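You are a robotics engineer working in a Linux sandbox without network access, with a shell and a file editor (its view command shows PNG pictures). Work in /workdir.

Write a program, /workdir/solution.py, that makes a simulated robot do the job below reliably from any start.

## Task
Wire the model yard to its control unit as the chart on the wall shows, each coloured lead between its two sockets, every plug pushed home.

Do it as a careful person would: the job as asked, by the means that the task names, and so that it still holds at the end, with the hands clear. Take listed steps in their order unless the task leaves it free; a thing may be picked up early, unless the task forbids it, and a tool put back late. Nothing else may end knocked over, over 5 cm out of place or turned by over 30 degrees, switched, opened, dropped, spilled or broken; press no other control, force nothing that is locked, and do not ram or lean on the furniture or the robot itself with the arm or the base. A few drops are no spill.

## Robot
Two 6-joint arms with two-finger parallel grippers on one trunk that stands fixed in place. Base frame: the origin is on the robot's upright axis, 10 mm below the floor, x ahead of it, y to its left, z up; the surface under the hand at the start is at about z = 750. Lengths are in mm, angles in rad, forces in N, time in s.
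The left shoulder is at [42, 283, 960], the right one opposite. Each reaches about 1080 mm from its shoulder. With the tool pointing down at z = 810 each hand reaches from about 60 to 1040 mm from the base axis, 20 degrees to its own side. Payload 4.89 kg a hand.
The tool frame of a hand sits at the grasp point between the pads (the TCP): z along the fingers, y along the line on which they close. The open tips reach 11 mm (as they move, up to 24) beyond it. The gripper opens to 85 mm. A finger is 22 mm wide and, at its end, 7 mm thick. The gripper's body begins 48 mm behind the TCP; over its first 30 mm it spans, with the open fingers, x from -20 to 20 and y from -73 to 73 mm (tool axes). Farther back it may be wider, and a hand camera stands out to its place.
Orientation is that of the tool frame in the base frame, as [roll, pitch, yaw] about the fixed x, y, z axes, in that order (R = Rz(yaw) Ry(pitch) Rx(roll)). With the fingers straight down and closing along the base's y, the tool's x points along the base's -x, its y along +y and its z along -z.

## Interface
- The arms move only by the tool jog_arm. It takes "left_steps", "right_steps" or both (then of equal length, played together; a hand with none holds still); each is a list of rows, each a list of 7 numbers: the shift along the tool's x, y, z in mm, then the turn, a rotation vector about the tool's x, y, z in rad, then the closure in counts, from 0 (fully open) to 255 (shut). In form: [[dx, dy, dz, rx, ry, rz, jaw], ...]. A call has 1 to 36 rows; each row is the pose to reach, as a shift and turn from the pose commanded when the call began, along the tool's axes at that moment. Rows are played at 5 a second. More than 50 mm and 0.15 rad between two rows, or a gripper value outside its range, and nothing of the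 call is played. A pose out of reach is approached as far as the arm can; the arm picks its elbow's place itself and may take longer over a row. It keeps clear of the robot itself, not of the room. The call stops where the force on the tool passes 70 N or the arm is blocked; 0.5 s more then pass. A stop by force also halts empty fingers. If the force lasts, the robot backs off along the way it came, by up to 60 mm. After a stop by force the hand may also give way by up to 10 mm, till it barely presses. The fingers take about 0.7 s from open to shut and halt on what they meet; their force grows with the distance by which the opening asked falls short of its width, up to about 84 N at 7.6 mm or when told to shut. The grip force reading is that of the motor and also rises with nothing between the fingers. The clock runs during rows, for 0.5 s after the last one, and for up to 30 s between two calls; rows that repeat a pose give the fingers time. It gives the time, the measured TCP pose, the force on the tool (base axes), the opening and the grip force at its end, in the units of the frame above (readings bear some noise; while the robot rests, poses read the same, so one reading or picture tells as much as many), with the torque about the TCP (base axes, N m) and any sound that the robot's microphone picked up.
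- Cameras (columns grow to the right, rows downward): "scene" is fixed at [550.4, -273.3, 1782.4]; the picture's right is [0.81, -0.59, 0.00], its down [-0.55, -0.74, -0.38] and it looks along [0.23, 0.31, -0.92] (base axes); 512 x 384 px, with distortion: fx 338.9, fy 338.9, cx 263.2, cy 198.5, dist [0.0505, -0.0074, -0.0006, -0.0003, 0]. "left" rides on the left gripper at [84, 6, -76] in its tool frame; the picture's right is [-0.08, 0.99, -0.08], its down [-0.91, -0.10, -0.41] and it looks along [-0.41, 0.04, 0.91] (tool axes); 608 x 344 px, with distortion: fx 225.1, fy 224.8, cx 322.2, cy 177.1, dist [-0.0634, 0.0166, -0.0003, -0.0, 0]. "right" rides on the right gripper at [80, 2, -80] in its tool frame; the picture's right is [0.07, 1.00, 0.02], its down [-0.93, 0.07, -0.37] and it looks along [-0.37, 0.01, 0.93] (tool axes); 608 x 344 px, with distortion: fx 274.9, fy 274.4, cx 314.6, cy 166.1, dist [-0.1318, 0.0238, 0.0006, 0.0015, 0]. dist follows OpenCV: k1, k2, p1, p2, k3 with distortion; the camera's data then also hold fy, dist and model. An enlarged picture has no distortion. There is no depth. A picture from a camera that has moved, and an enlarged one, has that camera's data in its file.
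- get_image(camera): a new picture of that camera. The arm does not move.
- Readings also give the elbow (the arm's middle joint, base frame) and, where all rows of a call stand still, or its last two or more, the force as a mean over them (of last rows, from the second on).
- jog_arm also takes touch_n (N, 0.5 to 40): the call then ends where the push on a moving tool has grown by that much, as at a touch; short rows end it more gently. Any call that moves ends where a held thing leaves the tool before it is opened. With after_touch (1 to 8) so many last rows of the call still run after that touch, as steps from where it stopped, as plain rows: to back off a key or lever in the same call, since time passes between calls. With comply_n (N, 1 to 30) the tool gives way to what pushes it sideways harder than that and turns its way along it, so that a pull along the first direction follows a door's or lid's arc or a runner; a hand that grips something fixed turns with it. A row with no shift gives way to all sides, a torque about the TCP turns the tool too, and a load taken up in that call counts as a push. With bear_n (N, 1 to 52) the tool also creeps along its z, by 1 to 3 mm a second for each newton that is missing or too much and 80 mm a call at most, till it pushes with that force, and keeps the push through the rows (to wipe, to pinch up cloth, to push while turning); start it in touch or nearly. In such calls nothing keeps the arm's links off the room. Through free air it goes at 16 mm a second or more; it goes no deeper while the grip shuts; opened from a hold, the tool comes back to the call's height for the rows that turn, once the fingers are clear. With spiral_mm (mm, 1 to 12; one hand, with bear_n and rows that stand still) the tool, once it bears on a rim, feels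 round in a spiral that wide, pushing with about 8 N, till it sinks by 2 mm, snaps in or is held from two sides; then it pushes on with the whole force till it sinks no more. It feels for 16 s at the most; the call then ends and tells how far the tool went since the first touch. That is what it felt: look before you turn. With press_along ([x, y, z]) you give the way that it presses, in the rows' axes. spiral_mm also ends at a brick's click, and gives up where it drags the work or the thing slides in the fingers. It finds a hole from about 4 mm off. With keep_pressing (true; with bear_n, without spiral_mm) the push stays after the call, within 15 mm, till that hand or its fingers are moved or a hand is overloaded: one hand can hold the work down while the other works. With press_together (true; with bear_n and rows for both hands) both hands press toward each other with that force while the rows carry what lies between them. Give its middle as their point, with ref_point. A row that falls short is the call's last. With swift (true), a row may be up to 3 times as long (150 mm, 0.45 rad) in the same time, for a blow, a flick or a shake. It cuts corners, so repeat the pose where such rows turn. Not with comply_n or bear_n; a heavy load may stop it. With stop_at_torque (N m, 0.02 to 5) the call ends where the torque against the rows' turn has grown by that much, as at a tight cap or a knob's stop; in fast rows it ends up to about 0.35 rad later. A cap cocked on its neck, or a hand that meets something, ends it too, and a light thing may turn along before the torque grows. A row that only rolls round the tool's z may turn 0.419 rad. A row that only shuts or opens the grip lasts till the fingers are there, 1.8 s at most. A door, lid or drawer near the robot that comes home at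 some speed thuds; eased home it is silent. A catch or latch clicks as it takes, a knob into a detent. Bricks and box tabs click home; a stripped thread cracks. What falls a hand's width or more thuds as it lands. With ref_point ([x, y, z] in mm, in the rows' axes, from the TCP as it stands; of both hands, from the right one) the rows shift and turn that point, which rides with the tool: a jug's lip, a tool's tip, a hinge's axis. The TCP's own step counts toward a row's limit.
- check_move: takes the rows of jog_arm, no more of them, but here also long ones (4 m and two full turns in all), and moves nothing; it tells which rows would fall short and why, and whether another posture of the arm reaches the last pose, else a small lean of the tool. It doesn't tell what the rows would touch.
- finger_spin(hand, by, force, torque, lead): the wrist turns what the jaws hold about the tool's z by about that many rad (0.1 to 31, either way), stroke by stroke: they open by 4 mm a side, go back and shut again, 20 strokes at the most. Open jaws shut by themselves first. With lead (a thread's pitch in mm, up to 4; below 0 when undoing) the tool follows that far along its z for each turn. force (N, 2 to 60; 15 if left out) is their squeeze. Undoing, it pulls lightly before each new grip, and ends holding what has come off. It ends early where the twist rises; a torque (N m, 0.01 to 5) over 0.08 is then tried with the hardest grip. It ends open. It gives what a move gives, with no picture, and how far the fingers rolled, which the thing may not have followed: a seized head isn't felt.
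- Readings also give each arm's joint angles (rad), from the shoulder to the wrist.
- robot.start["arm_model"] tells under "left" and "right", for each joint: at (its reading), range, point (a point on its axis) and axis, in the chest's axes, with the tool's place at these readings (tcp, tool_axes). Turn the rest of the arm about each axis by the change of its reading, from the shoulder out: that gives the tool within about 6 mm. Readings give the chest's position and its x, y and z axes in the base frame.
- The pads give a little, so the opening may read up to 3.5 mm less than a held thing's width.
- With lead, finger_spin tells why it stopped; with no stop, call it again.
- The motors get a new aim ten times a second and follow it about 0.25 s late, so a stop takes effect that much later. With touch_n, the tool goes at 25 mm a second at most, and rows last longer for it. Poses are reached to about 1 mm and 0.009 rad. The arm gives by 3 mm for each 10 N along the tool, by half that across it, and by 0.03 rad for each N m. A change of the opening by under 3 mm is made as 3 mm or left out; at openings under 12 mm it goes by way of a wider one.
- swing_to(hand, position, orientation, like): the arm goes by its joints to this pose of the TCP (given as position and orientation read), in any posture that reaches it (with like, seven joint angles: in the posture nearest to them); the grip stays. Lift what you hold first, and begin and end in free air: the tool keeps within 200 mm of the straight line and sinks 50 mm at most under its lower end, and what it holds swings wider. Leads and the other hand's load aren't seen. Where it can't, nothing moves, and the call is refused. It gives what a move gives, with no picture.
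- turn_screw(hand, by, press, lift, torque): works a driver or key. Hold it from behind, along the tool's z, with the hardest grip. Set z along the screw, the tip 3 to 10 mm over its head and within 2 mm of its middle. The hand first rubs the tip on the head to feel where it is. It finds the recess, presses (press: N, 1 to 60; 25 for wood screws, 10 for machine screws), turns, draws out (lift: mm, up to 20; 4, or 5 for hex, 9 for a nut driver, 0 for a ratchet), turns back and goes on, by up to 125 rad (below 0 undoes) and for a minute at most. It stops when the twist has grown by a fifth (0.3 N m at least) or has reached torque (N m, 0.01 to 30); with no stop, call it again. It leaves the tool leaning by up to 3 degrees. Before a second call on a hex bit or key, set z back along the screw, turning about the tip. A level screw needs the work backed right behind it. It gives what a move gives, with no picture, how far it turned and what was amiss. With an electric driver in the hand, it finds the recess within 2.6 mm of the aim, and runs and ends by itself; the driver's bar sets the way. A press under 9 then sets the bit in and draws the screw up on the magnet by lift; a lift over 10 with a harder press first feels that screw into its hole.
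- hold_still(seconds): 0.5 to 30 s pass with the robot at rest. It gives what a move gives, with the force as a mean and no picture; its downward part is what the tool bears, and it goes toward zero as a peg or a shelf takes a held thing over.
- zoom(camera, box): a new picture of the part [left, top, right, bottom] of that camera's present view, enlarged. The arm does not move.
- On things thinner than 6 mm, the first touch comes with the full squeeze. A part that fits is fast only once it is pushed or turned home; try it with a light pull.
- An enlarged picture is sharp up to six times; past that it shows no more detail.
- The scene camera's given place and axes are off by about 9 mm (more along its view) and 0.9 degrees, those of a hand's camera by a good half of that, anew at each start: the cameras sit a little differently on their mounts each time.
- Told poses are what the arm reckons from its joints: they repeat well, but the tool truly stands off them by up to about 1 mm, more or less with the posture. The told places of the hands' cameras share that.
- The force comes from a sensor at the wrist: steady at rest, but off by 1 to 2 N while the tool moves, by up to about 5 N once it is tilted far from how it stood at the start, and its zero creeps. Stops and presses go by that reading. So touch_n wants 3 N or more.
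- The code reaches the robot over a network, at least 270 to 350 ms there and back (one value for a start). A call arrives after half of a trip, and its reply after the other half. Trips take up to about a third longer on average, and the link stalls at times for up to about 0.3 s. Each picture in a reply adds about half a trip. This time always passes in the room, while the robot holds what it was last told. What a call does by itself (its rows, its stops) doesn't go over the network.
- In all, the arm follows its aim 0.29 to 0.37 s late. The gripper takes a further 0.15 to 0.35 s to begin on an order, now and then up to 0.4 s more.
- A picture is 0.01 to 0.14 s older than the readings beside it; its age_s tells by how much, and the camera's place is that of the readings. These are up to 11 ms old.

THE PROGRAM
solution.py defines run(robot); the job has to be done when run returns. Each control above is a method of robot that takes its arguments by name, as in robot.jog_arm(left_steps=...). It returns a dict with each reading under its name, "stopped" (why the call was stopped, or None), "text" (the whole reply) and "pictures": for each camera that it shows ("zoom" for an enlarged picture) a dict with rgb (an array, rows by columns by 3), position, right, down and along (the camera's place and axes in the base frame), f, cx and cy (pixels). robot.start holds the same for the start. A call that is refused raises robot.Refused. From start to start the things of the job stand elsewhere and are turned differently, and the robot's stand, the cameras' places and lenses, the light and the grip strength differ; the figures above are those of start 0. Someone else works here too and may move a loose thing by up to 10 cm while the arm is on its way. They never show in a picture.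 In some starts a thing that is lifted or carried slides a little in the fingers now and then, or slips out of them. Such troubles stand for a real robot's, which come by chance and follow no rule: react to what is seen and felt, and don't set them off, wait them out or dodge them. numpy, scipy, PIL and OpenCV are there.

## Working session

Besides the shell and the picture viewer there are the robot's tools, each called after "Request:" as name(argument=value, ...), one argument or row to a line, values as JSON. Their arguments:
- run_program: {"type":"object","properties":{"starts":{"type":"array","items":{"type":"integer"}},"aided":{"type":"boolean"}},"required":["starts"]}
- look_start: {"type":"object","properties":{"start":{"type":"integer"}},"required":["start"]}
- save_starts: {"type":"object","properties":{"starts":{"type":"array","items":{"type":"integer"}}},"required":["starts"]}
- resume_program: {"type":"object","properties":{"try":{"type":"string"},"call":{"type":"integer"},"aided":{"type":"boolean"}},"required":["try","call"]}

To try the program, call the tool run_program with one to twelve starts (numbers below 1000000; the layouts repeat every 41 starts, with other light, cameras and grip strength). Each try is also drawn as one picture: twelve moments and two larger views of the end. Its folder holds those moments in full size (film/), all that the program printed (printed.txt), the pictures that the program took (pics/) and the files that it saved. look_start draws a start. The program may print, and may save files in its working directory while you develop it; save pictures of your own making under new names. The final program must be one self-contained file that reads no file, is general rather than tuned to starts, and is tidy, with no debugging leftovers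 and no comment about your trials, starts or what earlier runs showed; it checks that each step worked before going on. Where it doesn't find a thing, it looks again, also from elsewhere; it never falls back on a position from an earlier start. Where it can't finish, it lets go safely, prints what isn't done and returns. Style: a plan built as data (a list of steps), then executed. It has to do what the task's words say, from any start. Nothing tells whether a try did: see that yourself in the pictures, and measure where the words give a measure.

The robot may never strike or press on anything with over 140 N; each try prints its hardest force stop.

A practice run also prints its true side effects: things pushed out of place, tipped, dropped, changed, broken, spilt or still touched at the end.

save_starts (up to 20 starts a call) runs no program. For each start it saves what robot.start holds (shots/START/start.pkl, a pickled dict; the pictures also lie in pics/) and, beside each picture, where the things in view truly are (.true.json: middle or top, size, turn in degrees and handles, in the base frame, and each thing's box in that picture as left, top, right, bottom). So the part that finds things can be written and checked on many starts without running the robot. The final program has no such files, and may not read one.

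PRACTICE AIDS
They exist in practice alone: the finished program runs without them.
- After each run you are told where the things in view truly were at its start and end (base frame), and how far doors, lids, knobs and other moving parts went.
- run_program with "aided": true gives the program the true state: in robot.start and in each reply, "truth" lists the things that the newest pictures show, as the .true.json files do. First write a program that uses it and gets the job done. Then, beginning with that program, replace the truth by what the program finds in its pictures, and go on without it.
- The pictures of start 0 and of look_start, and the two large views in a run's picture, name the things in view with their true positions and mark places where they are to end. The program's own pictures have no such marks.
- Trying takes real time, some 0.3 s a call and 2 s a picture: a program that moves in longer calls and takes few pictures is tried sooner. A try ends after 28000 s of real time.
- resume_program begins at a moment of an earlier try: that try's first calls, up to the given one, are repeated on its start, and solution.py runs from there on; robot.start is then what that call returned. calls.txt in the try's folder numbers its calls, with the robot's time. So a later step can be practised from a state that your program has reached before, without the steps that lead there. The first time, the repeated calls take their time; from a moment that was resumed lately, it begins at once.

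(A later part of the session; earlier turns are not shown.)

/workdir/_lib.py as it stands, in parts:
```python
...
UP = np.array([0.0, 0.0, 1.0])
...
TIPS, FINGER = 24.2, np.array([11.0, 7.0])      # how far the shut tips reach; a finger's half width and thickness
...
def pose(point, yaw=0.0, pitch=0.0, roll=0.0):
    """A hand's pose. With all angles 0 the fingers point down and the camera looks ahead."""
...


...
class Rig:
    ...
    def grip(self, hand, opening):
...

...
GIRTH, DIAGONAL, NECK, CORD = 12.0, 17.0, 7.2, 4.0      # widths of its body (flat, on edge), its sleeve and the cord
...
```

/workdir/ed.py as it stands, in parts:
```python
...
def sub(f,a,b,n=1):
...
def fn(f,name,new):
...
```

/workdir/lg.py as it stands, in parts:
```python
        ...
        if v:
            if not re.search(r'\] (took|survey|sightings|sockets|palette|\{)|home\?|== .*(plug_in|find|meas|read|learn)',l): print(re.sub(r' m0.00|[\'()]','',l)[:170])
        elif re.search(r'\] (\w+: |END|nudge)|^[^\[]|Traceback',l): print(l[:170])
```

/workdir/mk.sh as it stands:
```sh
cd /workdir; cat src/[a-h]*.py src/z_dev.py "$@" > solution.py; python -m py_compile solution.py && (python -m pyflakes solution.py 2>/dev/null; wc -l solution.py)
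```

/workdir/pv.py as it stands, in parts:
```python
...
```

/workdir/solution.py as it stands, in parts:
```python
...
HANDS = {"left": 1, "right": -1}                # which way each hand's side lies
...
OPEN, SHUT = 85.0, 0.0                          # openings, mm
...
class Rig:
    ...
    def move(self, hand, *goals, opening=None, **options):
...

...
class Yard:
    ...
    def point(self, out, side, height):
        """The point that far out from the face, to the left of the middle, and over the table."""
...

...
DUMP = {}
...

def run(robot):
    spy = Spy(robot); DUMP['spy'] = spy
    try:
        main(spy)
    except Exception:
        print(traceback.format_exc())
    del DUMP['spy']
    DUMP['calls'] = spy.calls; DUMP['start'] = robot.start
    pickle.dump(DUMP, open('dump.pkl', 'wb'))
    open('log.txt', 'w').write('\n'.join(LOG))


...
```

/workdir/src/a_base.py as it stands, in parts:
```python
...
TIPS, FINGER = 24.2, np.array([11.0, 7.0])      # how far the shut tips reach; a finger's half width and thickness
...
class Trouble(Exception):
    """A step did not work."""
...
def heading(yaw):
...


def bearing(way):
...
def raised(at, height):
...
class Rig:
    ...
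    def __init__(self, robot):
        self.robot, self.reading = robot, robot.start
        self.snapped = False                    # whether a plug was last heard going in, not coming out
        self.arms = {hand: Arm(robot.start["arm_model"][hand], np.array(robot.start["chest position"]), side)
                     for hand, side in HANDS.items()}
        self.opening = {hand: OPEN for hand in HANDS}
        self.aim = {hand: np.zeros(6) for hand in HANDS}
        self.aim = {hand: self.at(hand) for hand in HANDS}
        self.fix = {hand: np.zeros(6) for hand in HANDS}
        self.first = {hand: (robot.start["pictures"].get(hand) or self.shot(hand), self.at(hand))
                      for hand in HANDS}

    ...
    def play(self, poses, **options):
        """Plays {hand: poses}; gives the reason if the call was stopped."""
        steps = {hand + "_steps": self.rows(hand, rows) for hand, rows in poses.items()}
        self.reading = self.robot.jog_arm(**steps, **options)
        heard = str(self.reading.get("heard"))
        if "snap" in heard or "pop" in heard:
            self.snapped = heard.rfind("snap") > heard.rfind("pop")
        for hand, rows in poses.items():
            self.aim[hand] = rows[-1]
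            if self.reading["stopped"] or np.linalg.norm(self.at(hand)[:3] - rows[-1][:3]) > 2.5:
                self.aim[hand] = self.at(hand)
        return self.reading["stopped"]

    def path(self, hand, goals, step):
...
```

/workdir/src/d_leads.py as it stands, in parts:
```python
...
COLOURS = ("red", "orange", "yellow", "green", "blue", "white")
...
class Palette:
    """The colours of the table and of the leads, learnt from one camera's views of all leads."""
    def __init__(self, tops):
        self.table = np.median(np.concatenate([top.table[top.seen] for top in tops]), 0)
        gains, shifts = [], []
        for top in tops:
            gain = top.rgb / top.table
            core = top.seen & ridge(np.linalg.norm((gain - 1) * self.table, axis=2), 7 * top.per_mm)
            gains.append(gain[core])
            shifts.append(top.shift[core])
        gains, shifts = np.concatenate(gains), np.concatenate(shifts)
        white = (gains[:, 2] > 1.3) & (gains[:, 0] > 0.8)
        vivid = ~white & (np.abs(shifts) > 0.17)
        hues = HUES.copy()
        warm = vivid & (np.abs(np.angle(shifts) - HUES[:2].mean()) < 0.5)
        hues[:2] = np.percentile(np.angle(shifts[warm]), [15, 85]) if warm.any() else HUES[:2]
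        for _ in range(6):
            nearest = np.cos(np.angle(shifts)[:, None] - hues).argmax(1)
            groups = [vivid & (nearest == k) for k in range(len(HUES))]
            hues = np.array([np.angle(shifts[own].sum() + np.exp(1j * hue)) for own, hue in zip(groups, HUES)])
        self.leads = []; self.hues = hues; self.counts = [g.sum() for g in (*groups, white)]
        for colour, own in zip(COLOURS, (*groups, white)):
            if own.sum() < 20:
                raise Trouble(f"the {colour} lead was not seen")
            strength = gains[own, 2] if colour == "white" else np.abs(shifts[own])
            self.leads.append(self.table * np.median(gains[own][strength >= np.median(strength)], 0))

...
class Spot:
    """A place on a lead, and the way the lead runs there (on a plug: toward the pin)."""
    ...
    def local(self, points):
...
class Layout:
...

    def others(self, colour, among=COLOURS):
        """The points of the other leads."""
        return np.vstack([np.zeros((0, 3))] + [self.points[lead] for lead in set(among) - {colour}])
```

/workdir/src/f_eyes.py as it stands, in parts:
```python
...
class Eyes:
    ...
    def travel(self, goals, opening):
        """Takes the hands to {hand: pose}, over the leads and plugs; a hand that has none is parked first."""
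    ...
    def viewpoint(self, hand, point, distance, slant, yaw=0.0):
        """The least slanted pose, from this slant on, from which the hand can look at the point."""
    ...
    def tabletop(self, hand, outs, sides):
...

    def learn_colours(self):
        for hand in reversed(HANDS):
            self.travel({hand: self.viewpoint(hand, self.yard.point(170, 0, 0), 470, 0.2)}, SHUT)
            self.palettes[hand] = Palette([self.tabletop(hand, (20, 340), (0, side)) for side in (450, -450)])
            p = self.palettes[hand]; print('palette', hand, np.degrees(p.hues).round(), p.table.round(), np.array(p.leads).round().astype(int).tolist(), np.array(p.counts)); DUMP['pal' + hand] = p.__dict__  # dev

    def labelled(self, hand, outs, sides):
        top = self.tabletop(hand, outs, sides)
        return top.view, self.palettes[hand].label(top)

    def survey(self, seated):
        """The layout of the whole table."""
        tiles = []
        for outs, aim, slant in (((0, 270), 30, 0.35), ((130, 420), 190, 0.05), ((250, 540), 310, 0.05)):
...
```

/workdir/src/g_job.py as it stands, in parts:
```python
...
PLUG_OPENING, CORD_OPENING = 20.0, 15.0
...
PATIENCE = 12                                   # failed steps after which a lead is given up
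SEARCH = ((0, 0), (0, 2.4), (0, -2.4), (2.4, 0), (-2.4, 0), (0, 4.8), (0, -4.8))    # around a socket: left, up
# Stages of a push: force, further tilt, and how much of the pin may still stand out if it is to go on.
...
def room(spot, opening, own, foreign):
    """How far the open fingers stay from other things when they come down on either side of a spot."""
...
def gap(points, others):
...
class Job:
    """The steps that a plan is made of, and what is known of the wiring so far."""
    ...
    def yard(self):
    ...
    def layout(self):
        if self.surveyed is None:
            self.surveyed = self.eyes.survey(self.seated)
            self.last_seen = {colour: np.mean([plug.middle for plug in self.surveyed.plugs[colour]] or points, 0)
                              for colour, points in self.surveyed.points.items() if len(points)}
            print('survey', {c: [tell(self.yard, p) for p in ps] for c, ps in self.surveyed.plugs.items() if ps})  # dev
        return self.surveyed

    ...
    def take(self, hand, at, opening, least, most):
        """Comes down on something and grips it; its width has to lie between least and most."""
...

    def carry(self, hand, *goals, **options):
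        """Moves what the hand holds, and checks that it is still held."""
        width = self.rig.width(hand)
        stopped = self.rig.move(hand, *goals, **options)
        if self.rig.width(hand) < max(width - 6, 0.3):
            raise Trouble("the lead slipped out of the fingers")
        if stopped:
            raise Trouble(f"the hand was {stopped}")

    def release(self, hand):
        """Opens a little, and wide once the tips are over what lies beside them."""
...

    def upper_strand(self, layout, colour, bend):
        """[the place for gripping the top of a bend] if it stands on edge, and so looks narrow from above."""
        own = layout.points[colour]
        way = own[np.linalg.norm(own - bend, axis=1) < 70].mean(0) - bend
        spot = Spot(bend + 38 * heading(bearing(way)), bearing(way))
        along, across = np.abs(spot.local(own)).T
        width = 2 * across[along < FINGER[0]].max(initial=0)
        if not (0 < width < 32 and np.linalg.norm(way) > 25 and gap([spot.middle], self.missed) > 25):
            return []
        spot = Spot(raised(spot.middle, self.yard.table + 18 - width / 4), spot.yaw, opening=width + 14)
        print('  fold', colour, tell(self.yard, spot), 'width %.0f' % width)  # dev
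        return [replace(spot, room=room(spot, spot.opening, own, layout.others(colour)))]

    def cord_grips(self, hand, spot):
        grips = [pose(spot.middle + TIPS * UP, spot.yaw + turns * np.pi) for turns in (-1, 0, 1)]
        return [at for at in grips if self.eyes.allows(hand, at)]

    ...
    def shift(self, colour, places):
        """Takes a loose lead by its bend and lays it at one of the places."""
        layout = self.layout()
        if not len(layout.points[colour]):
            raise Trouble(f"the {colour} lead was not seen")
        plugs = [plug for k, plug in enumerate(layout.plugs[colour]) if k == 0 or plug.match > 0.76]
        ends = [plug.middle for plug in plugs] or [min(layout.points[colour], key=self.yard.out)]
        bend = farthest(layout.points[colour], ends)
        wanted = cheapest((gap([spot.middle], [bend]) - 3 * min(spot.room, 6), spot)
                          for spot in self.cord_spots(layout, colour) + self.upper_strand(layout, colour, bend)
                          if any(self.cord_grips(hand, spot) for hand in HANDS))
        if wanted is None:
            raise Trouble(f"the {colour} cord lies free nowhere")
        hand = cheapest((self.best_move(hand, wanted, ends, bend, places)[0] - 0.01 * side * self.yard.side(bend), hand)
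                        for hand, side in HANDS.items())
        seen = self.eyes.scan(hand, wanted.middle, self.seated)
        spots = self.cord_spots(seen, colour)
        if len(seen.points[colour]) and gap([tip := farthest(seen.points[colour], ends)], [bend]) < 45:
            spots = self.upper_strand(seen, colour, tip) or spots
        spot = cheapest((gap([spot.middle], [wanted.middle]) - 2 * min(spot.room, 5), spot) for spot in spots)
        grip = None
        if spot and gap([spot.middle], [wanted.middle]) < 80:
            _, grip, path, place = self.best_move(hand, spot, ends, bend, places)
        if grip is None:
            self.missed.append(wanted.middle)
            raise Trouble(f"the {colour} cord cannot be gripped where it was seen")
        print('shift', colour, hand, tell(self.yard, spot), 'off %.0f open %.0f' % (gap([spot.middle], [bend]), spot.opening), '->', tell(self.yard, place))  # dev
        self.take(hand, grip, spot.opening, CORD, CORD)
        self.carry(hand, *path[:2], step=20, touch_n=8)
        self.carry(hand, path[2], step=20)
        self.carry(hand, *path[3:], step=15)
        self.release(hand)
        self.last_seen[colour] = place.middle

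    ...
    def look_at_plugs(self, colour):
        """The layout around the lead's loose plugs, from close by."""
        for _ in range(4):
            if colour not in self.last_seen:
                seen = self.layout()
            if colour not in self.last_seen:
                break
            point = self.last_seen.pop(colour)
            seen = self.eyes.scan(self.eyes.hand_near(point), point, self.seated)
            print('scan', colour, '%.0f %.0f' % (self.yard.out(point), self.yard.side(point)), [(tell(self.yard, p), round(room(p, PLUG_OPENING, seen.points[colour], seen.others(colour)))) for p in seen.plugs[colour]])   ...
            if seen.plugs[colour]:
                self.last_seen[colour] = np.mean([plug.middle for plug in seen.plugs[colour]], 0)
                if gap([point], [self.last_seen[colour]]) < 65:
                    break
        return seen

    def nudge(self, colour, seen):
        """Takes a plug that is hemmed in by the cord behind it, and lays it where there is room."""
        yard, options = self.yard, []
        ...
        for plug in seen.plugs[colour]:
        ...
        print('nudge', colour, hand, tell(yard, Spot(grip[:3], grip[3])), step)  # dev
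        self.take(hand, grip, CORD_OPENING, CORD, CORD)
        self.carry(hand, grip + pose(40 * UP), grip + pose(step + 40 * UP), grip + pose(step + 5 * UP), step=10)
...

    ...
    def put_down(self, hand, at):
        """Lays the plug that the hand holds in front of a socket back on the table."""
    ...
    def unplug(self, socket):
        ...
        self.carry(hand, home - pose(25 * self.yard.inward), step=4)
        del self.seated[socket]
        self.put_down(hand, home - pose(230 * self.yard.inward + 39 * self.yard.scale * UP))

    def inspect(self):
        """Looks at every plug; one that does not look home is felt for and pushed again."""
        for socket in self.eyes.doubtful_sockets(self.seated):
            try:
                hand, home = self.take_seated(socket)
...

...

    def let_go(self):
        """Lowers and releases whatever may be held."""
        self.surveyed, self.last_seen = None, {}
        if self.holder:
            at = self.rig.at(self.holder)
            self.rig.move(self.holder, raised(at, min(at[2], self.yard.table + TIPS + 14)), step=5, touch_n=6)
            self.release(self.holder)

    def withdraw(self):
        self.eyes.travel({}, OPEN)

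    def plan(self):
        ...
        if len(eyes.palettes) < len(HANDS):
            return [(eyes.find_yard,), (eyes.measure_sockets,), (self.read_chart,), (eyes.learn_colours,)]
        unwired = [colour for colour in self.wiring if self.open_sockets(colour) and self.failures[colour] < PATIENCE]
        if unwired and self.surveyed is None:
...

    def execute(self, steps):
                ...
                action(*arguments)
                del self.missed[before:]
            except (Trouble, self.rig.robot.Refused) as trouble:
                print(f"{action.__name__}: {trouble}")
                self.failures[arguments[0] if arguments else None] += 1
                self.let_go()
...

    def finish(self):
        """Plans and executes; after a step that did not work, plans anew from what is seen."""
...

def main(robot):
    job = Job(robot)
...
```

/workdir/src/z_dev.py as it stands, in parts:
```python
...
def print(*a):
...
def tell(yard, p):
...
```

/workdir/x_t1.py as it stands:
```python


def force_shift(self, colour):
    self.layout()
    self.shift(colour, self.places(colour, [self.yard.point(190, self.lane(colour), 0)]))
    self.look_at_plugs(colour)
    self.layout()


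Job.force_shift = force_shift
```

Request:
resume_program(
  try="019_start13",
  call=99,
)

```text
start 13: the program ran to its end; ended at 266 s after 35 calls; force stops 0; side effects: none; picture: runs/031_start13/film.png
truly, at the start (base frame, mm): green lead middle [528.0, 217.0, 748.0]; green plug middle [630.0, 266.0, 751.0], turned -79.0 degrees; green plug middle [641.0, 210.0, 751.0], turned -78.0 degrees; red lead middle [616.0, 167.0, 748.0]; red plug middle [728.0, 151.0, 751.0], turned -113.0 degrees; red plug middle [707.0, 99.0, 751.0], turned -113.0 degrees; yellow lead middle [550.0, -11.0, 748.0]; yellow plug middle [661.0, 51.0, 751.0], turned -67.0 degrees; yellow plug middle [649.0, -25.0, 751.0], turned -73.0 degrees; blue lead middle [609.0, -87.0, 748.0]; blue plug middle [715.0, -57.0, 751.0], turned -86.0 degrees; blue plug middle [721.0, -109.0, 751.0], turned -89.0 degrees; orange lead middle [570.0, -157.0, 748.0]; orange plug middle [682.0, -146.0, 751.0], turned -99.0 degrees; orange plug middle [673.0, -201.0, 751.0], turned -99.0 degrees; white lead middle [624.0, -302.0, 748.0]
truly, at the end (base frame, mm): green lead middle [438.0, 357.0, 748.0]; green plug middle [548.0, 381.0, 751.0], turned -93.0 degrees; green plug middle [544.0, 304.0, 751.0], turned -104.0 degrees; red lead middle [439.0, 133.0, 749.0]; red plug middle [569.0, 139.0, 751.0], turned 105.0 degrees; red plug middle [492.0, 236.0, 751.0], turned 131.0 degrees; yellow lead middle [380.0, -23.0, 748.0]; yellow plug middle [488.0, 42.0, 751.0], turned -74.0 degrees; yellow plug middle [481.0, -32.0, 751.0], turned -67.0 degrees; blue lead middle [609.0, -86.0, 748.0]; blue plug middle [716.0, -57.0, 751.0], turned -87.0 degrees; blue plug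 middle [721.0, -109.0, 751.0], turned -89.0 degrees; orange lead middle [570.0, -157.0, 748.0]; orange plug middle [682.0, -146.0, 751.0], turned -99.0 degrees; orange plug middle [673.0, -201.0, 751.0], turned -99.0 degrees; white lead middle [624.0, -302.0, 748.0]
```

```bash
cd /workdir && A=""; for n in $(ls runs | grep -E "^0(2[7-9]|3[01])_"); do grep -v survey runs/$n/log.txt | sed 's/ m0.00//g' | cut -c1-170; echo; A="$A $n 10 60"; done; python t_sv.py $A -s0.45 -c2
```

```text
[0] no match dict_keys(['stopped', 'text', 'time', 'left_position', 'left_orientation', 'left_ft_force', 'left_moment', 'left_grip_width', 'left_finger_force', 'left_join

[0] resumed 019_start21 97 {}
[0] == 184s force_shift orange
[9]   fold orange o267 s-284 a52 width 24
[12]   fold orange o258 s-279 a51 width 16
[12] shift orange right o258 s-279 a51 off 49 open 30 -> o195 s-195 a0
[18] force_shift: the fingers shut on 0.0 mm
[23] END 222.8 0 False Counter({None: 23})

[0] resumed 019_start21 161 {}
[0] == 306s force_shift orange
[9]   fold orange o203 s-195 a167 width 27
[12]   fold orange o203 s-195 a166 width 27
[12] shift orange right o203 s-195 a166 off 38 open 41 -> o195 s-195 a0
[18] force_shift: the fingers shut on 0.0 mm
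[23] END 344.1 0 False Counter({None: 23})

[0] resumed 019_start12 158 {11: 'orange', 8: 'orange'}
[0] == 316s force_shift yellow
[12] shift yellow right o185 s107 a150 off 66 open 15 -> o285 s-120 a0
[18] took right [ 0.47   0.226  0.782 -0.004  0.005 -0.001] 3.2 [-0.2  0.2  0.2]
[28] scan yellow 285 -120 [('o265 s-90 a-2 m0.96', 50)]
[37] END 395.0 2 False Counter({None: 37})

[0] resumed 019_start13 99 {}
[0] == 189s force_shift red
[9]   fold red o176 s242 a-28 width 14
[12]   fold red o176 s241 a-27 width 17
[12] shift red left o176 s241 a-27 off 40 open 31 -> o195 s180 a0
[16] took left [-0.195  0.104  0.402 -0.006 -0.005  0.004] 2.0 [ 0.  -1.   0.7]
[26] scan red 195 180 [('o269 s275 a41 m0.85', 39), ('o193 s177 a14 m0.81', 50)]
[35] END 264.1 0 False Counter({None: 35})
Traceback (most recent call last):
  File "/workdir/t_sv.py", line 33, in <module>
    else: ims.append(survey(name,int(a))[4])
                     ~~~~~~^^^^^^^^^^^^^
  File "/workdir/t_sv.py", line 6, in survey
    d=load(name); y=S.Yard(d['sockets']); seated={}; k=None
                           ~^^^^^^^^^^^
KeyError: 'sockets'
```

View /workdir/view/s.png

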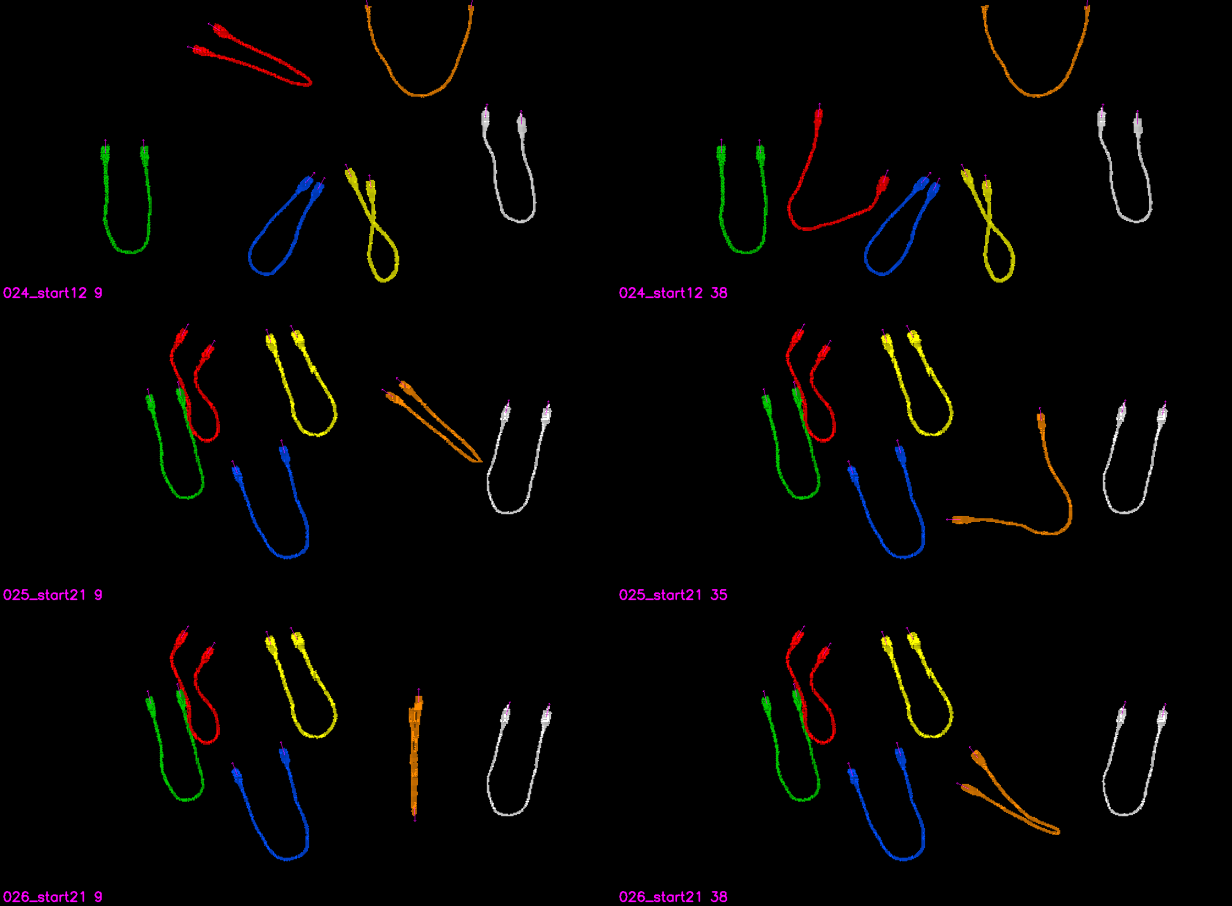

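```bash
cd /workdir && cat > /tmp/e4.py <<'EOF'
import sys; sys.path.insert(0,'/workdir')
from ed import *
fn('g_job.py','upper_strand','''
    def upper_strand(self, layout, colour, bend):
        """The places for gripping the top of a bend that stands on edge, and so looks narrow from above."""
        own, found = layout.points[colour], []
        way = own[np.linalg.norm(own - bend, axis=1) < 70].mean(0) - bend
        for distance, height in ((52, 14), (76, 8)):
            spot = Spot(raised(bend + distance * heading(bearing(way)), self.yard.table + height), bearing(way))
            along, across = np.abs(spot.local(own)).T
            width = 2 * across[along < FINGER[0]].max(initial=0)
            if 0 < width < 32 and np.linalg.norm(way) > 25:
                found.append(replace(spot, opening=width + 14, room=room(spot, width + 14, own, layout.others(colour))))
                print('  fold', colour, tell(self.yard, spot), 'width %.0f' % width)  # dev
            else:
                break
        return [spot for spot in found if gap([spot.middle], self.missed) > 14]
''')
sub('g_job.py','gap([spot.middle], [wanted.middle]) < 80','gap([spot.middle], [wanted.middle]) < 100')
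sub('g_job.py','''        plugs = [plug for k, plug in enumerate(layout.plugs[colour]) if k == 0 or plug.match > 0.76]
        ends = [plug.middle for plug in plugs] or [min(layout.points[colour], key=self.yard.out)]
''','''        ends = layout.ends(colour)
''')
sub('g_job.py','''        if not len(layout.points[colour]):
            raise Trouble(f"the {colour} lead was not seen")
''','')
sub('d_leads.py','''    def others(self, colour, among=COLOURS):
        """The points of the other leads."""
        return np.vstack([np.zeros((0, 3))] + [self.points[lead] for lead in set(among) - {colour}])
''','''    def others(self, colour):
        """The points of the other leads."""
        return np.vstack([self.points[lead] for lead in COLOURS if lead != colour])

    def ends(self, colour):
        """The middles of a lead's loose plugs; where none stands out, its thickest place."""
        own = self.points[colour]
        if not len(own):
            raise Trouble(f"the {colour} lead was not seen")
        return ([plug.middle for plug in self.plugs[colour] if plug.match > 0.77]
                or [own[cKDTree(own).query_ball_point(own, 13, return_length=True).argmax()]])
''')
sub('g_job.py','''            self.last_seen = {colour: np.mean([plug.middle for plug in self.surveyed.plugs[colour]] or points, 0)
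''','''            self.last_seen = {colour: np.mean(self.surveyed.ends(colour), 0)
''')
sub('g_job.py','''                self.last_seen[colour] = np.mean([plug.middle for plug in seen.plugs[colour]], 0)
''','''                self.last_seen[colour] = np.mean(seen.ends(colour), 0)
''')
# a plug heard coming out
sub('a_base.py','''        self.snapped = False                    # whether a plug was last heard going in, not coming out
''','''        self.snapped = False                    # whether a plug was last heard going in, not coming out
        self.popped = False                     # whether one was heard coming out
''')
sub('a_base.py','''            self.snapped = heard.rfind("snap") > heard.rfind("pop")
''','''            self.snapped = heard.rfind("snap") > heard.rfind("pop")
            self.popped |= "pop" in heard
''')
sub('g_job.py','''        del self.seated[socket]
        self.put_down(''','''        del self.seated[socket]
        self.rig.popped = False
        self.put_down(''')
sub('g_job.py','''        """Looks at every plug; one that does not look home is felt for and pushed again."""
''','''        """Looks at every plug; one that does not look home is felt for and pushed again."""
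        self.rig.popped = False
''')
sub('g_job.py','''        unwired = [colour''','''        if self.rig.popped:
            return [(self.inspect,)]
        unwired = [colour''')
sub('g_job.py','''                del self.missed[before:]
''','''                del self.missed[before:]
                if self.rig.popped:
                    raise Trouble("a plug was heard coming out")
''')
EOF
python /tmp/e4.py && sh mk.sh x_t1.py x_res.py
```

```text
1416 solution.py
```

Request:
resume_program(
  try="019_start21",
  call=97,
)

```text
start 21: the program ran to its end; ended at 260 s after 35 calls; force stops 0; side effects: none; picture: runs/032_start21/film.png
truly, at the start (base frame, mm): green lead middle [597.0, 118.0, 743.0]; green plug middle [704.0, 151.0, 746.0], turned -87.0 degrees; green plug middle [707.0, 95.0, 746.0], turned -87.0 degrees; red lead middle [696.0, 70.0, 742.0]; red plug middle [812.0, 75.0, 746.0], turned -132.0 degrees; red plug middle [775.0, 33.0, 746.0], turned -132.0 degrees; yellow lead middle [662.0, -125.0, 744.0]; yellow plug middle [772.0, -84.0, 746.0], turned -81.0 degrees; yellow plug middle [766.0, -132.0, 746.0], turned -77.0 degrees; blue lead middle [615.0, -200.0, 744.0]; blue plug middle [716.0, -191.0, 746.0], turned -108.0 degrees; blue plug middle [726.0, -243.0, 746.0], turned -99.0 degrees; orange lead middle [535.0, -305.0, 744.0]; orange plug middle [639.0, -259.0, 746.0], turned -77.0 degrees; orange plug middle [647.0, -314.0, 746.0], turned -80.0 degrees; white lead middle [538.0, -380.0, 743.0]
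truly, at the end (base frame, mm): green lead middle [597.0, 118.0, 743.0]; green plug middle [704.0, 151.0, 746.0], turned -87.0 degrees; green plug middle [707.0, 95.0, 746.0], turned -87.0 degrees; red lead middle [696.0, 70.0, 742.0]; red plug middle [812.0, 75.0, 746.0], turned -132.0 degrees; red plug middle [775.0, 33.0, 746.0], turned -132.0 degrees; yellow lead middle [666.0, -131.0, 743.0]; yellow plug middle [772.0, -84.0, 746.0], turned -79.0 degrees; yellow plug middle [771.0, -133.0, 746.0], turned -74.0 degrees; blue lead middle [452.0, -43.0, 743.0]; blue plug middle [548.0, 20.0, 746.0], turned -79.0 degrees; blue plug middle [569.0, -71.0, 746.0], turned -84.0 degrees; orange lead middle [461.0, -308.0, 764.0]; orange plug middle [567.0, -323.0, 747.0], turned 174.0 degrees; orange plug middle [562.0, -336.0, 746.0], turned -155.0 degrees; white lead middle [460.0, -474.0, 743.0]
```

Request:
resume_program(
  try="019_start21",
  call=161,
)

```text
start 21: the program ran to its end; ended at 381 s after 36 calls; force stops 0; side effects: none; picture: runs/033_start21/film.png
truly, at the start (base frame, mm): green lead middle [597.0, 118.0, 743.0]; green plug middle [704.0, 151.0, 746.0], turned -87.0 degrees; green plug middle [707.0, 95.0, 746.0], turned -87.0 degrees; red lead middle [696.0, 70.0, 742.0]; red plug middle [812.0, 75.0, 746.0], turned -132.0 degrees; red plug middle [775.0, 33.0, 746.0], turned -132.0 degrees; yellow lead middle [662.0, -125.0, 744.0]; yellow plug middle [772.0, -84.0, 746.0], turned -81.0 degrees; yellow plug middle [766.0, -132.0, 746.0], turned -77.0 degrees; blue lead middle [615.0, -200.0, 744.0]; blue plug middle [716.0, -191.0, 746.0], turned -108.0 degrees; blue plug middle [726.0, -243.0, 746.0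], turned -99.0 degrees; orange lead middle [535.0, -305.0, 744.0]; orange plug middle [639.0, -259.0, 746.0], turned -77.0 degrees; orange plug middle [647.0, -314.0, 746.0], turned -80.0 degrees; white lead middle [538.0, -380.0, 743.0]
truly, at the end (base frame, mm): green lead middle [597.0, 118.0, 743.0]; green plug middle [704.0, 151.0, 746.0], turned -87.0 degrees; green plug middle [707.0, 95.0, 746.0], turned -87.0 degrees; red lead middle [696.0, 70.0, 742.0]; red plug middle [812.0, 75.0, 746.0], turned -132.0 degrees; red plug middle [775.0, 33.0, 746.0], turned -132.0 degrees; yellow lead middle [666.0, -131.0, 743.0]; yellow plug middle [772.0, -84.0, 746.0], turned -79.0 degrees; yellow plug middle [771.0, -133.0, 746.0], turned -74.0 degrees; blue lead middle [452.0, -43.0, 743.0]; blue plug middle [548.0, 20.0, 746.0], turned -79.0 degrees; blue plug middle [569.0, -71.0, 746.0], turned -84.0 degrees; orange lead middle [472.0, -287.0, 744.0]; orange plug middle [428.0, -412.0, 746.0], turned 2.0 degrees; orange plug middle [623.0, -309.0, 746.0], turned 78.0 degrees; white lead middle [459.0, -475.0, 743.0]
```

Request:
resume_program(
  try="019_start12",
  call=203,
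)

```text
start 12: the program ran to its end; ended at 454 s after 23 calls; force stops 0; side effects: none; picture: runs/034_start12/film.png
truly, at the start (base frame, mm): green lead middle [643.0, 119.0, 745.0]; green plug middle [752.0, 149.0, 748.0], turned -89.0 degrees; green plug middle [753.0, 93.0, 748.0], turned -89.0 degrees; red lead middle [731.0, -53.0, 746.0]; red plug middle [825.0, 12.0, 748.0], turned -69.0 degrees; red plug middle [842.0, -40.0, 748.0], turned -70.0 degrees; yellow lead middle [710.0, -91.0, 745.0]; yellow plug middle [824.0, -120.0, 748.0], turned -114.0 degrees; yellow plug middle [790.0, -162.0, 748.0], turned -117.0 degrees; blue lead middle [624.0, -274.0, 747.0]; blue plug middle [724.0, -234.0, 748.0], turned -84.0 degrees; blue plug middle [741.0, -292.0, 748.0], turned -93.0 degrees; orange lead middle [614.0, -294.0, 745.0]; orange plug middle [722.0, -335.0, 748.0], turned -119.0 degrees; orange plug middle [686.0, -376.0, 748.0], turned -124.0 degrees; white lead middle [643.0, -415.0, 744.0]
truly, at the end (base frame, mm): green lead middle [567.0, 209.0, 745.0]; green plug middle [683.0, 221.0, 748.0], turned -104.0 degrees; green plug middle [665.0, 152.0, 748.0], turned -99.0 degrees; red lead middle [766.0, -93.0, 765.0]; red plug middle [822.0, 8.0, 748.0], turned 153.0 degrees; red plug middle [848.0, -34.0, 751.0], turned 35.0 degrees; yellow lead middle [414.0, -221.0, 746.0]; yellow plug middle [505.0, -233.0, 748.0], turned -97.0 degrees; yellow plug middle [534.0, -203.0, 748.0], turned -81.0 degrees; blue lead middle [460.0, -50.0, 746.0]; blue plug middle [543.0, -119.0, 748.0], turned -144.0 degrees; blue plug middle [525.0, -138.0, 748.0], turned -133.0 degrees; orange lead middle [705.0,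 -376.0, 762.0]; orange plug middle [821.0, -317.0, 784.0], turned -104.0 degrees; orange plug middle [784.0, -482.0, 785.0], turned -104.0 degrees; white lead middle [457.0, -486.0, 744.0]
```

```bash
cd /workdir && A=""; for n in $(ls runs | grep -E "^03[2-4]_"); do grep -v survey runs/$n/log.txt | sed 's/ m0.00//g' | cut -c1-170; echo; done
```

```text
[0] resumed 019_start21 97 {}
[0] == 184s force_shift orange
[9]   fold orange o260 s-274 a54 width 25
[9]   fold orange o246 s-254 a54 width 30
[12]   fold orange o250 s-268 a55 width 21
[12]   fold orange o236 s-248 a55 width 27
[12] shift orange right o250 s-268 a55 off 63 open 35 -> o195 s-195 a0
[16] took right [-0.222 -0.237 -0.306 -0.002 -0.005  0.002] 0.4 [-0.1 -0.5  0.4]
[26] scan orange 195 -195 [('o234 s-219 a-4 m0.70', -7), ('o231 s-205 a4 m0.63', -7)]
[35] END 258.4 0 False Counter({None: 35})

[0] resumed 019_start21 161 {}
[0] == 306s force_shift orange
[9]   fold orange o330 s-194 a-4 width 13
[9]   fold orange o306 s-195 a-4 width 16
[12]   fold orange o330 s-193 a-1 width 11
[12]   fold orange o306 s-194 a-1 width 12
[12] shift orange right o330 s-193 a-1 off 53 open 25 -> o195 s-195 a0
[17] took right [-0.039 -0.334 -0.406 -0.005 -0.004  0.002] 2.8 [-0.2  0.1  0.2]
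[27] scan orange 195 -195 [('o179 s-181 a-1 m0.94', 50)]
[36] END 380.0 0 False Counter({None: 36})

[0] resumed 019_start12 203 {11: 'orange', 8: 'orange'}
[0] == 414s force_shift red
[12]   fold red o135 s60 a58 width 8
[12]   fold red o122 s81 a58 width 18
[12] shift red right o135 s60 a58 off 69 open 22 -> o195 s165 a0
[18] force_shift: the fingers shut on 0.0 mm
[23] END 453.6 2 False Counter({None: 23})
```

```bash
cd /workdir && grep -h -A1 "] shift" runs/0[12]*_start*/log.txt | grep took | sed -E 's/.*\] ([0-9.]+) \[.*/\1/' | awk '{printf "%.1f\n", int($1*2)/2}' | sort -n | uniq -c | tr '\n' ' '; cat > /tmp/e5.py <<'EOF'
import sys; sys.path.insert(0,'/workdir')
from ed import *
fn('g_job.py','upper_strand','''
    def upper_strand(self, layout, colour, bend):
        """[the place for gripping the top of a bend] if it stands on edge, and so looks narrow from above."""
        own = layout.points[colour]
        way = own[np.linalg.norm(own - bend, axis=1) < 70].mean(0) - bend
        spot = Spot(raised(bend + 42 * heading(bearing(way)), self.yard.table + 29), bearing(way))
        along, across = np.abs(spot.local(own)).T
        width = 2 * across[along < FINGER[0]].max(initial=0)
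        if not (0 < width < 32 and np.linalg.norm(way) > 25 and gap([spot.middle], self.missed) > 18):
            return []
        print('  fold', colour, tell(self.yard, spot), 'width %.0f' % width)  # dev
        return [replace(spot, opening=width + 14, room=room(spot, width + 14, own, layout.others(colour)))]
''')
sub('g_job.py','''    def carry(self, hand''','''    def take_cord(self, hand, at, opening):
        """Grips a cord; one that stands in the air is felt for from above."""
        while at[2] > self.yard.table + TIPS + 15:
            with suppress(Trouble):
                return self.take(hand, at, opening, CORD, CORD)
            self.rig.grip(hand, opening)
            at = at - pose(11 * UP)
        return self.take(hand, at, opening, CORD, CORD)

    def carry(self, hand''')
sub('g_job.py','self.take(hand, grip, spot.opening, CORD, CORD)','self.take_cord(hand, grip, spot.opening)')
sub('g_job.py','self.take(hand, grip, CORD_OPENING, CORD, CORD)','self.take_cord(hand, grip, CORD_OPENING)')
EOF
python /tmp/e5.py && sh mk.sh x_t1.py x_res.py
```

```text
      2 0.0       3 1.0       6 1.5      55 2.0     168 2.5      71 3.0      21 3.5 1422 solution.py
```

Request:
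resume_program(
  try="019_start21",
  call=97,
)

```text
start 21: the program ran to its end; ended at 260 s after 37 calls; force stops 0; side effects: none; picture: runs/035_start21/film.png
truly, at the start (base frame, mm): green lead middle [597.0, 118.0, 743.0]; green plug middle [704.0, 151.0, 746.0], turned -87.0 degrees; green plug middle [707.0, 95.0, 746.0], turned -87.0 degrees; red lead middle [696.0, 70.0, 742.0]; red plug middle [812.0, 75.0, 746.0], turned -132.0 degrees; red plug middle [775.0, 33.0, 746.0], turned -132.0 degrees; yellow lead middle [662.0, -125.0, 744.0]; yellow plug middle [772.0, -84.0, 746.0], turned -81.0 degrees; yellow plug middle [766.0, -132.0, 746.0], turned -77.0 degrees; blue lead middle [615.0, -200.0, 744.0]; blue plug middle [716.0, -191.0, 746.0], turned -108.0 degrees; blue plug middle [726.0, -243.0, 746.0], turned -99.0 degrees; orange lead middle [535.0, -305.0, 744.0]; orange plug middle [639.0, -259.0, 746.0], turned -77.0 degrees; orange plug middle [647.0, -314.0, 746.0], turned -80.0 degrees; white lead middle [538.0, -380.0, 743.0]
truly, at the end (base frame, mm): green lead middle [597.0, 118.0, 743.0]; green plug middle [704.0, 151.0, 746.0], turned -87.0 degrees; green plug middle [707.0, 95.0, 746.0], turned -87.0 degrees; red lead middle [696.0, 70.0, 742.0]; red plug middle [812.0, 75.0, 746.0], turned -132.0 degrees; red plug middle [775.0, 33.0, 746.0], turned -132.0 degrees; yellow lead middle [666.0, -131.0, 743.0]; yellow plug middle [772.0, -84.0, 746.0], turned -79.0 degrees; yellow plug middle [771.0, -133.0, 746.0], turned -74.0 degrees; blue lead middle [452.0, -43.0, 743.0]; blue plug middle [548.0, 20.0, 746.0], turned -79.0 degrees; blue plug middle [569.0, -71.0, 746.0], turned -84.0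 degrees; orange lead middle [475.0, -302.0, 743.0]; orange plug middle [540.0, -202.0, 746.0], turned -57.0 degrees; orange plug middle [606.0, -331.0, 746.0], turned -92.0 degrees; white lead middle [460.0, -474.0, 743.0]
```

Request:
resume_program(
  try="019_start21",
  call=161,
)

```text
start 21: the program ran to its end; ended at 382 s after 37 calls; force stops 0; side effects: none; picture: runs/036_start21/film.png
truly, at the start (base frame, mm): green lead middle [597.0, 118.0, 743.0]; green plug middle [704.0, 151.0, 746.0], turned -87.0 degrees; green plug middle [707.0, 95.0, 746.0], turned -87.0 degrees; red lead middle [696.0, 70.0, 742.0]; red plug middle [812.0, 75.0, 746.0], turned -132.0 degrees; red plug middle [775.0, 33.0, 746.0], turned -132.0 degrees; yellow lead middle [662.0, -125.0, 744.0]; yellow plug middle [772.0, -84.0, 746.0], turned -81.0 degrees; yellow plug middle [766.0, -132.0, 746.0], turned -77.0 degrees; blue lead middle [615.0, -200.0, 744.0]; blue plug middle [716.0, -191.0, 746.0], turned -108.0 degrees; blue plug middle [726.0, -243.0, 746.0], turned -99.0 degrees; orange lead middle [535.0, -305.0, 744.0]; orange plug middle [639.0, -259.0, 746.0], turned -77.0 degrees; orange plug middle [647.0, -314.0, 746.0], turned -80.0 degrees; white lead middle [538.0, -380.0, 743.0]
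truly, at the end (base frame, mm): green lead middle [597.0, 118.0, 743.0]; green plug middle [704.0, 151.0, 746.0], turned -87.0 degrees; green plug middle [707.0, 95.0, 746.0], turned -87.0 degrees; red lead middle [696.0, 70.0, 742.0]; red plug middle [812.0, 75.0, 746.0], turned -132.0 degrees; red plug middle [775.0, 33.0, 746.0], turned -132.0 degrees; yellow lead middle [666.0, -131.0, 743.0]; yellow plug middle [772.0, -84.0, 746.0], turned -79.0 degrees; yellow plug middle [771.0, -133.0, 746.0], turned -74.0 degrees; blue lead middle [452.0, -43.0, 743.0]; blue plug middle [548.0, 20.0, 746.0], turned -79.0 degrees; blue plug middle [569.0, -71.0, 746.0], turned -84.0 degrees; orange lead middle [480.0, -298.0, 744.0]; orange plug middle [481.0, -413.0, 746.0], turned 24.0 degrees; orange plug middle [621.0, -327.0, 746.0], turned 74.0 degrees; white lead middle [460.0, -474.0, 743.0]
```

Request:
resume_program(
  try="019_start12",
  call=203,
)

```text
start 12: the program ran to its end; ended at 498 s after 37 calls; force stops 0; side effects: none; picture: runs/037_start12/film.png
truly, at the start (base frame, mm): green lead middle [643.0, 119.0, 745.0]; green plug middle [752.0, 149.0, 748.0], turned -89.0 degrees; green plug middle [753.0, 93.0, 748.0], turned -89.0 degrees; red lead middle [731.0, -53.0, 746.0]; red plug middle [825.0, 12.0, 748.0], turned -69.0 degrees; red plug middle [842.0, -40.0, 748.0], turned -70.0 degrees; yellow lead middle [710.0, -91.0, 745.0]; yellow plug middle [824.0, -120.0, 748.0], turned -114.0 degrees; yellow plug middle [790.0, -162.0, 748.0], turned -117.0 degrees; blue lead middle [624.0, -274.0, 747.0]; blue plug middle [724.0, -234.0, 748.0], turned -84.0 degrees; blue plug middle [741.0, -292.0, 748.0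], turned -93.0 degrees; orange lead middle [614.0, -294.0, 745.0]; orange plug middle [722.0, -335.0, 748.0], turned -119.0 degrees; orange plug middle [686.0, -376.0, 748.0], turned -124.0 degrees; white lead middle [643.0, -415.0, 744.0]
truly, at the end (base frame, mm): green lead middle [567.0, 209.0, 745.0]; green plug middle [683.0, 221.0, 748.0], turned -104.0 degrees; green plug middle [665.0, 152.0, 748.0], turned -99.0 degrees; red lead middle [589.0, 64.0, 745.0]; red plug middle [731.0, 32.0, 748.0], turned -107.0 degrees; red plug middle [602.0, -42.0, 748.0], turned -134.0 degrees; yellow lead middle [414.0, -221.0, 746.0]; yellow plug middle [505.0, -233.0, 748.0], turned -97.0 degrees; yellow plug middle [534.0, -203.0, 748.0], turned -81.0 degrees; blue lead middle [460.0, -50.0, 746.0]; blue plug middle [543.0, -119.0, 748.0], turned -144.0 degrees; blue plug middle [525.0, -138.0, 748.0], turned -133.0 degrees; orange lead middle [705.0, -376.0, 762.0]; orange plug middle [821.0, -317.0, 784.0], turned -104.0 degrees; orange plug middle [784.0, -482.0, 785.0], turned -104.0 degrees; white lead middle [457.0, -486.0, 744.0]
```

```bash
cd /workdir && A=""; for n in $(ls runs | grep -E "^03[5-7]_"); do grep -v survey runs/$n/log.txt | sed 's/ m0.00//g' | cut -c1-170; echo; done
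```

```text
[0] resumed 019_start21 97 {}
[0] == 184s force_shift orange
[9]   fold orange o265 s-282 a54 width 25
[12]   fold orange o255 s-275 a51 width 16
[12] shift orange right o255 s-275 a51 off 58 open 30 -> o195 s-195 a0
[18] took right [-0.548 -0.004  0.194  0.004 -0.002  0.003] 2.4 [0.  0.1 0.1]
[28] scan orange 195 -195 [('o192 s-206 a8 m0.86', 50), ('o280 s-90 a45 m0.77', 50)]
[37] END 259.1 0 False Counter({None: 37})

[0] resumed 019_start21 161 {}
[0] == 306s force_shift orange
[9]   fold orange o342 s-193 a-1 width 11
[12]   fold orange o340 s-193 a-1 width 10
[12] shift orange right o340 s-193 a-1 off 50 open 24 -> o195 s-195 a0
[18] took right [-0.25  -0.179  0.394 -0.001 -0.003 -0.002] 3.2 [-0.1  0.2  0.2]
[28] scan orange 195 -195 [('o179 s-199 a-5 m0.88', 50)]
[37] END 380.7 0 False Counter({None: 37})

[0] resumed 019_start12 203 {11: 'orange', 8: 'orange'}
[0] == 414s force_shift red
[9]   fold red o135 s32 a66 width 31
[12]   fold red o138 s52 a59 width 6
[12] shift red right o138 s52 a59 off 64 open 20 -> o195 s180 a0
[17] took right [ 0.852 -0.067  0.882 -0.002  0.003 -0.004] 2.1 [-0.3  0.1  0. ]
[28] scan red 195 180 [('o185 s197 a-3 m0.84', 50), ('o293 s93 a-32 m0.63', 50)]
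[37] END 496.8 2 False Counter({None: 37})
```

```bash
cd /workdir && cat > /tmp/e6.py <<'EOF'
import sys; sys.path.insert(0,'/workdir')
from ed import *
fn('f_eyes.py','learn_colours','''
    def learn_colours(self):
        """Lets each camera see all the leads."""
        for (out, aside), hand in product(((170, 0), (120, -70), (250, 70)), reversed(HANDS)):
            if hand not in self.palettes:
                with suppress(Trouble):
                    self.travel({hand: self.viewpoint(hand, self.yard.point(out, aside, 0), 470, 0.2)}, SHUT)
                    self.palettes[hand] = Palette([self.tabletop(hand, (out - 150, out + 170), (aside, aside + side))
                                                   for side in (450, -450)])
                    p = self.palettes[hand]; print('palette', hand, p.table.round(), np.array(p.leads).round().astype(int).tolist()); DUMP['pal' + hand] = p.__dict__  # dev
        if len(self.palettes) < len(HANDS):
            raise Trouble("not all the leads were seen")
''')
sub('d_leads.py','        self.leads = []; self.hues = hues; self.counts = [g.sum() for g in (*groups, white)]\n','''        self.leads = []
        print('hues', np.degrees(hues).round(), np.array([g.sum() for g in (*groups, white)]))  # dev
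''')
fn('g_job.py','let_go','''
    def let_go(self):
        """Lowers and releases whatever may be held."""
        self.surveyed, self.last_seen = None, {}
        if self.holder:
            at = self.rig.at(self.holder)
            with suppress(self.rig.robot.Refused):
                self.rig.move(self.holder, raised(at, min(at[2], self.yard.table + TIPS + 14)), step=5, touch_n=6)
                self.release(self.holder)
''')
sub('g_job.py','''            except (Trouble, self.rig.robot.Refused) as trouble:''','''            except (Trouble, self.rig.robot.Refused, *UNREADABLE) as trouble:''')
sub('g_job.py','''SEARCH = (''','''UNREADABLE = (ValueError, IndexError, cv2.error)        # raised where a picture holds nothing to work on
SEARCH = (''')
EOF
python /tmp/e6.py && sh mk.sh && cat > final.py <<'EOF'
import re, glob
text = ''.join(open(f).read() for f in sorted(glob.glob('/workdir/src/[a-h]*.py')))
text = ''.join(l for l in text.splitlines(True) if not l.rstrip().endswith('# dev'))
text = text[:text.index('def main(robot):')] + 'def run(robot):\n    Job(robot).finish()\n'
open('/workdir/solution.py', 'w').write(text)
compile(text, 'solution.py', 'exec')
print(len(text.splitlines()), 'lines; long:', [k + 1 for k, l in enumerate(text.splitlines()) if len(l) > 120])
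EOF
sed -i 's/survey|sightings/survey|hues|sightings/' lg.py
```

```text
1385 solution.py
```

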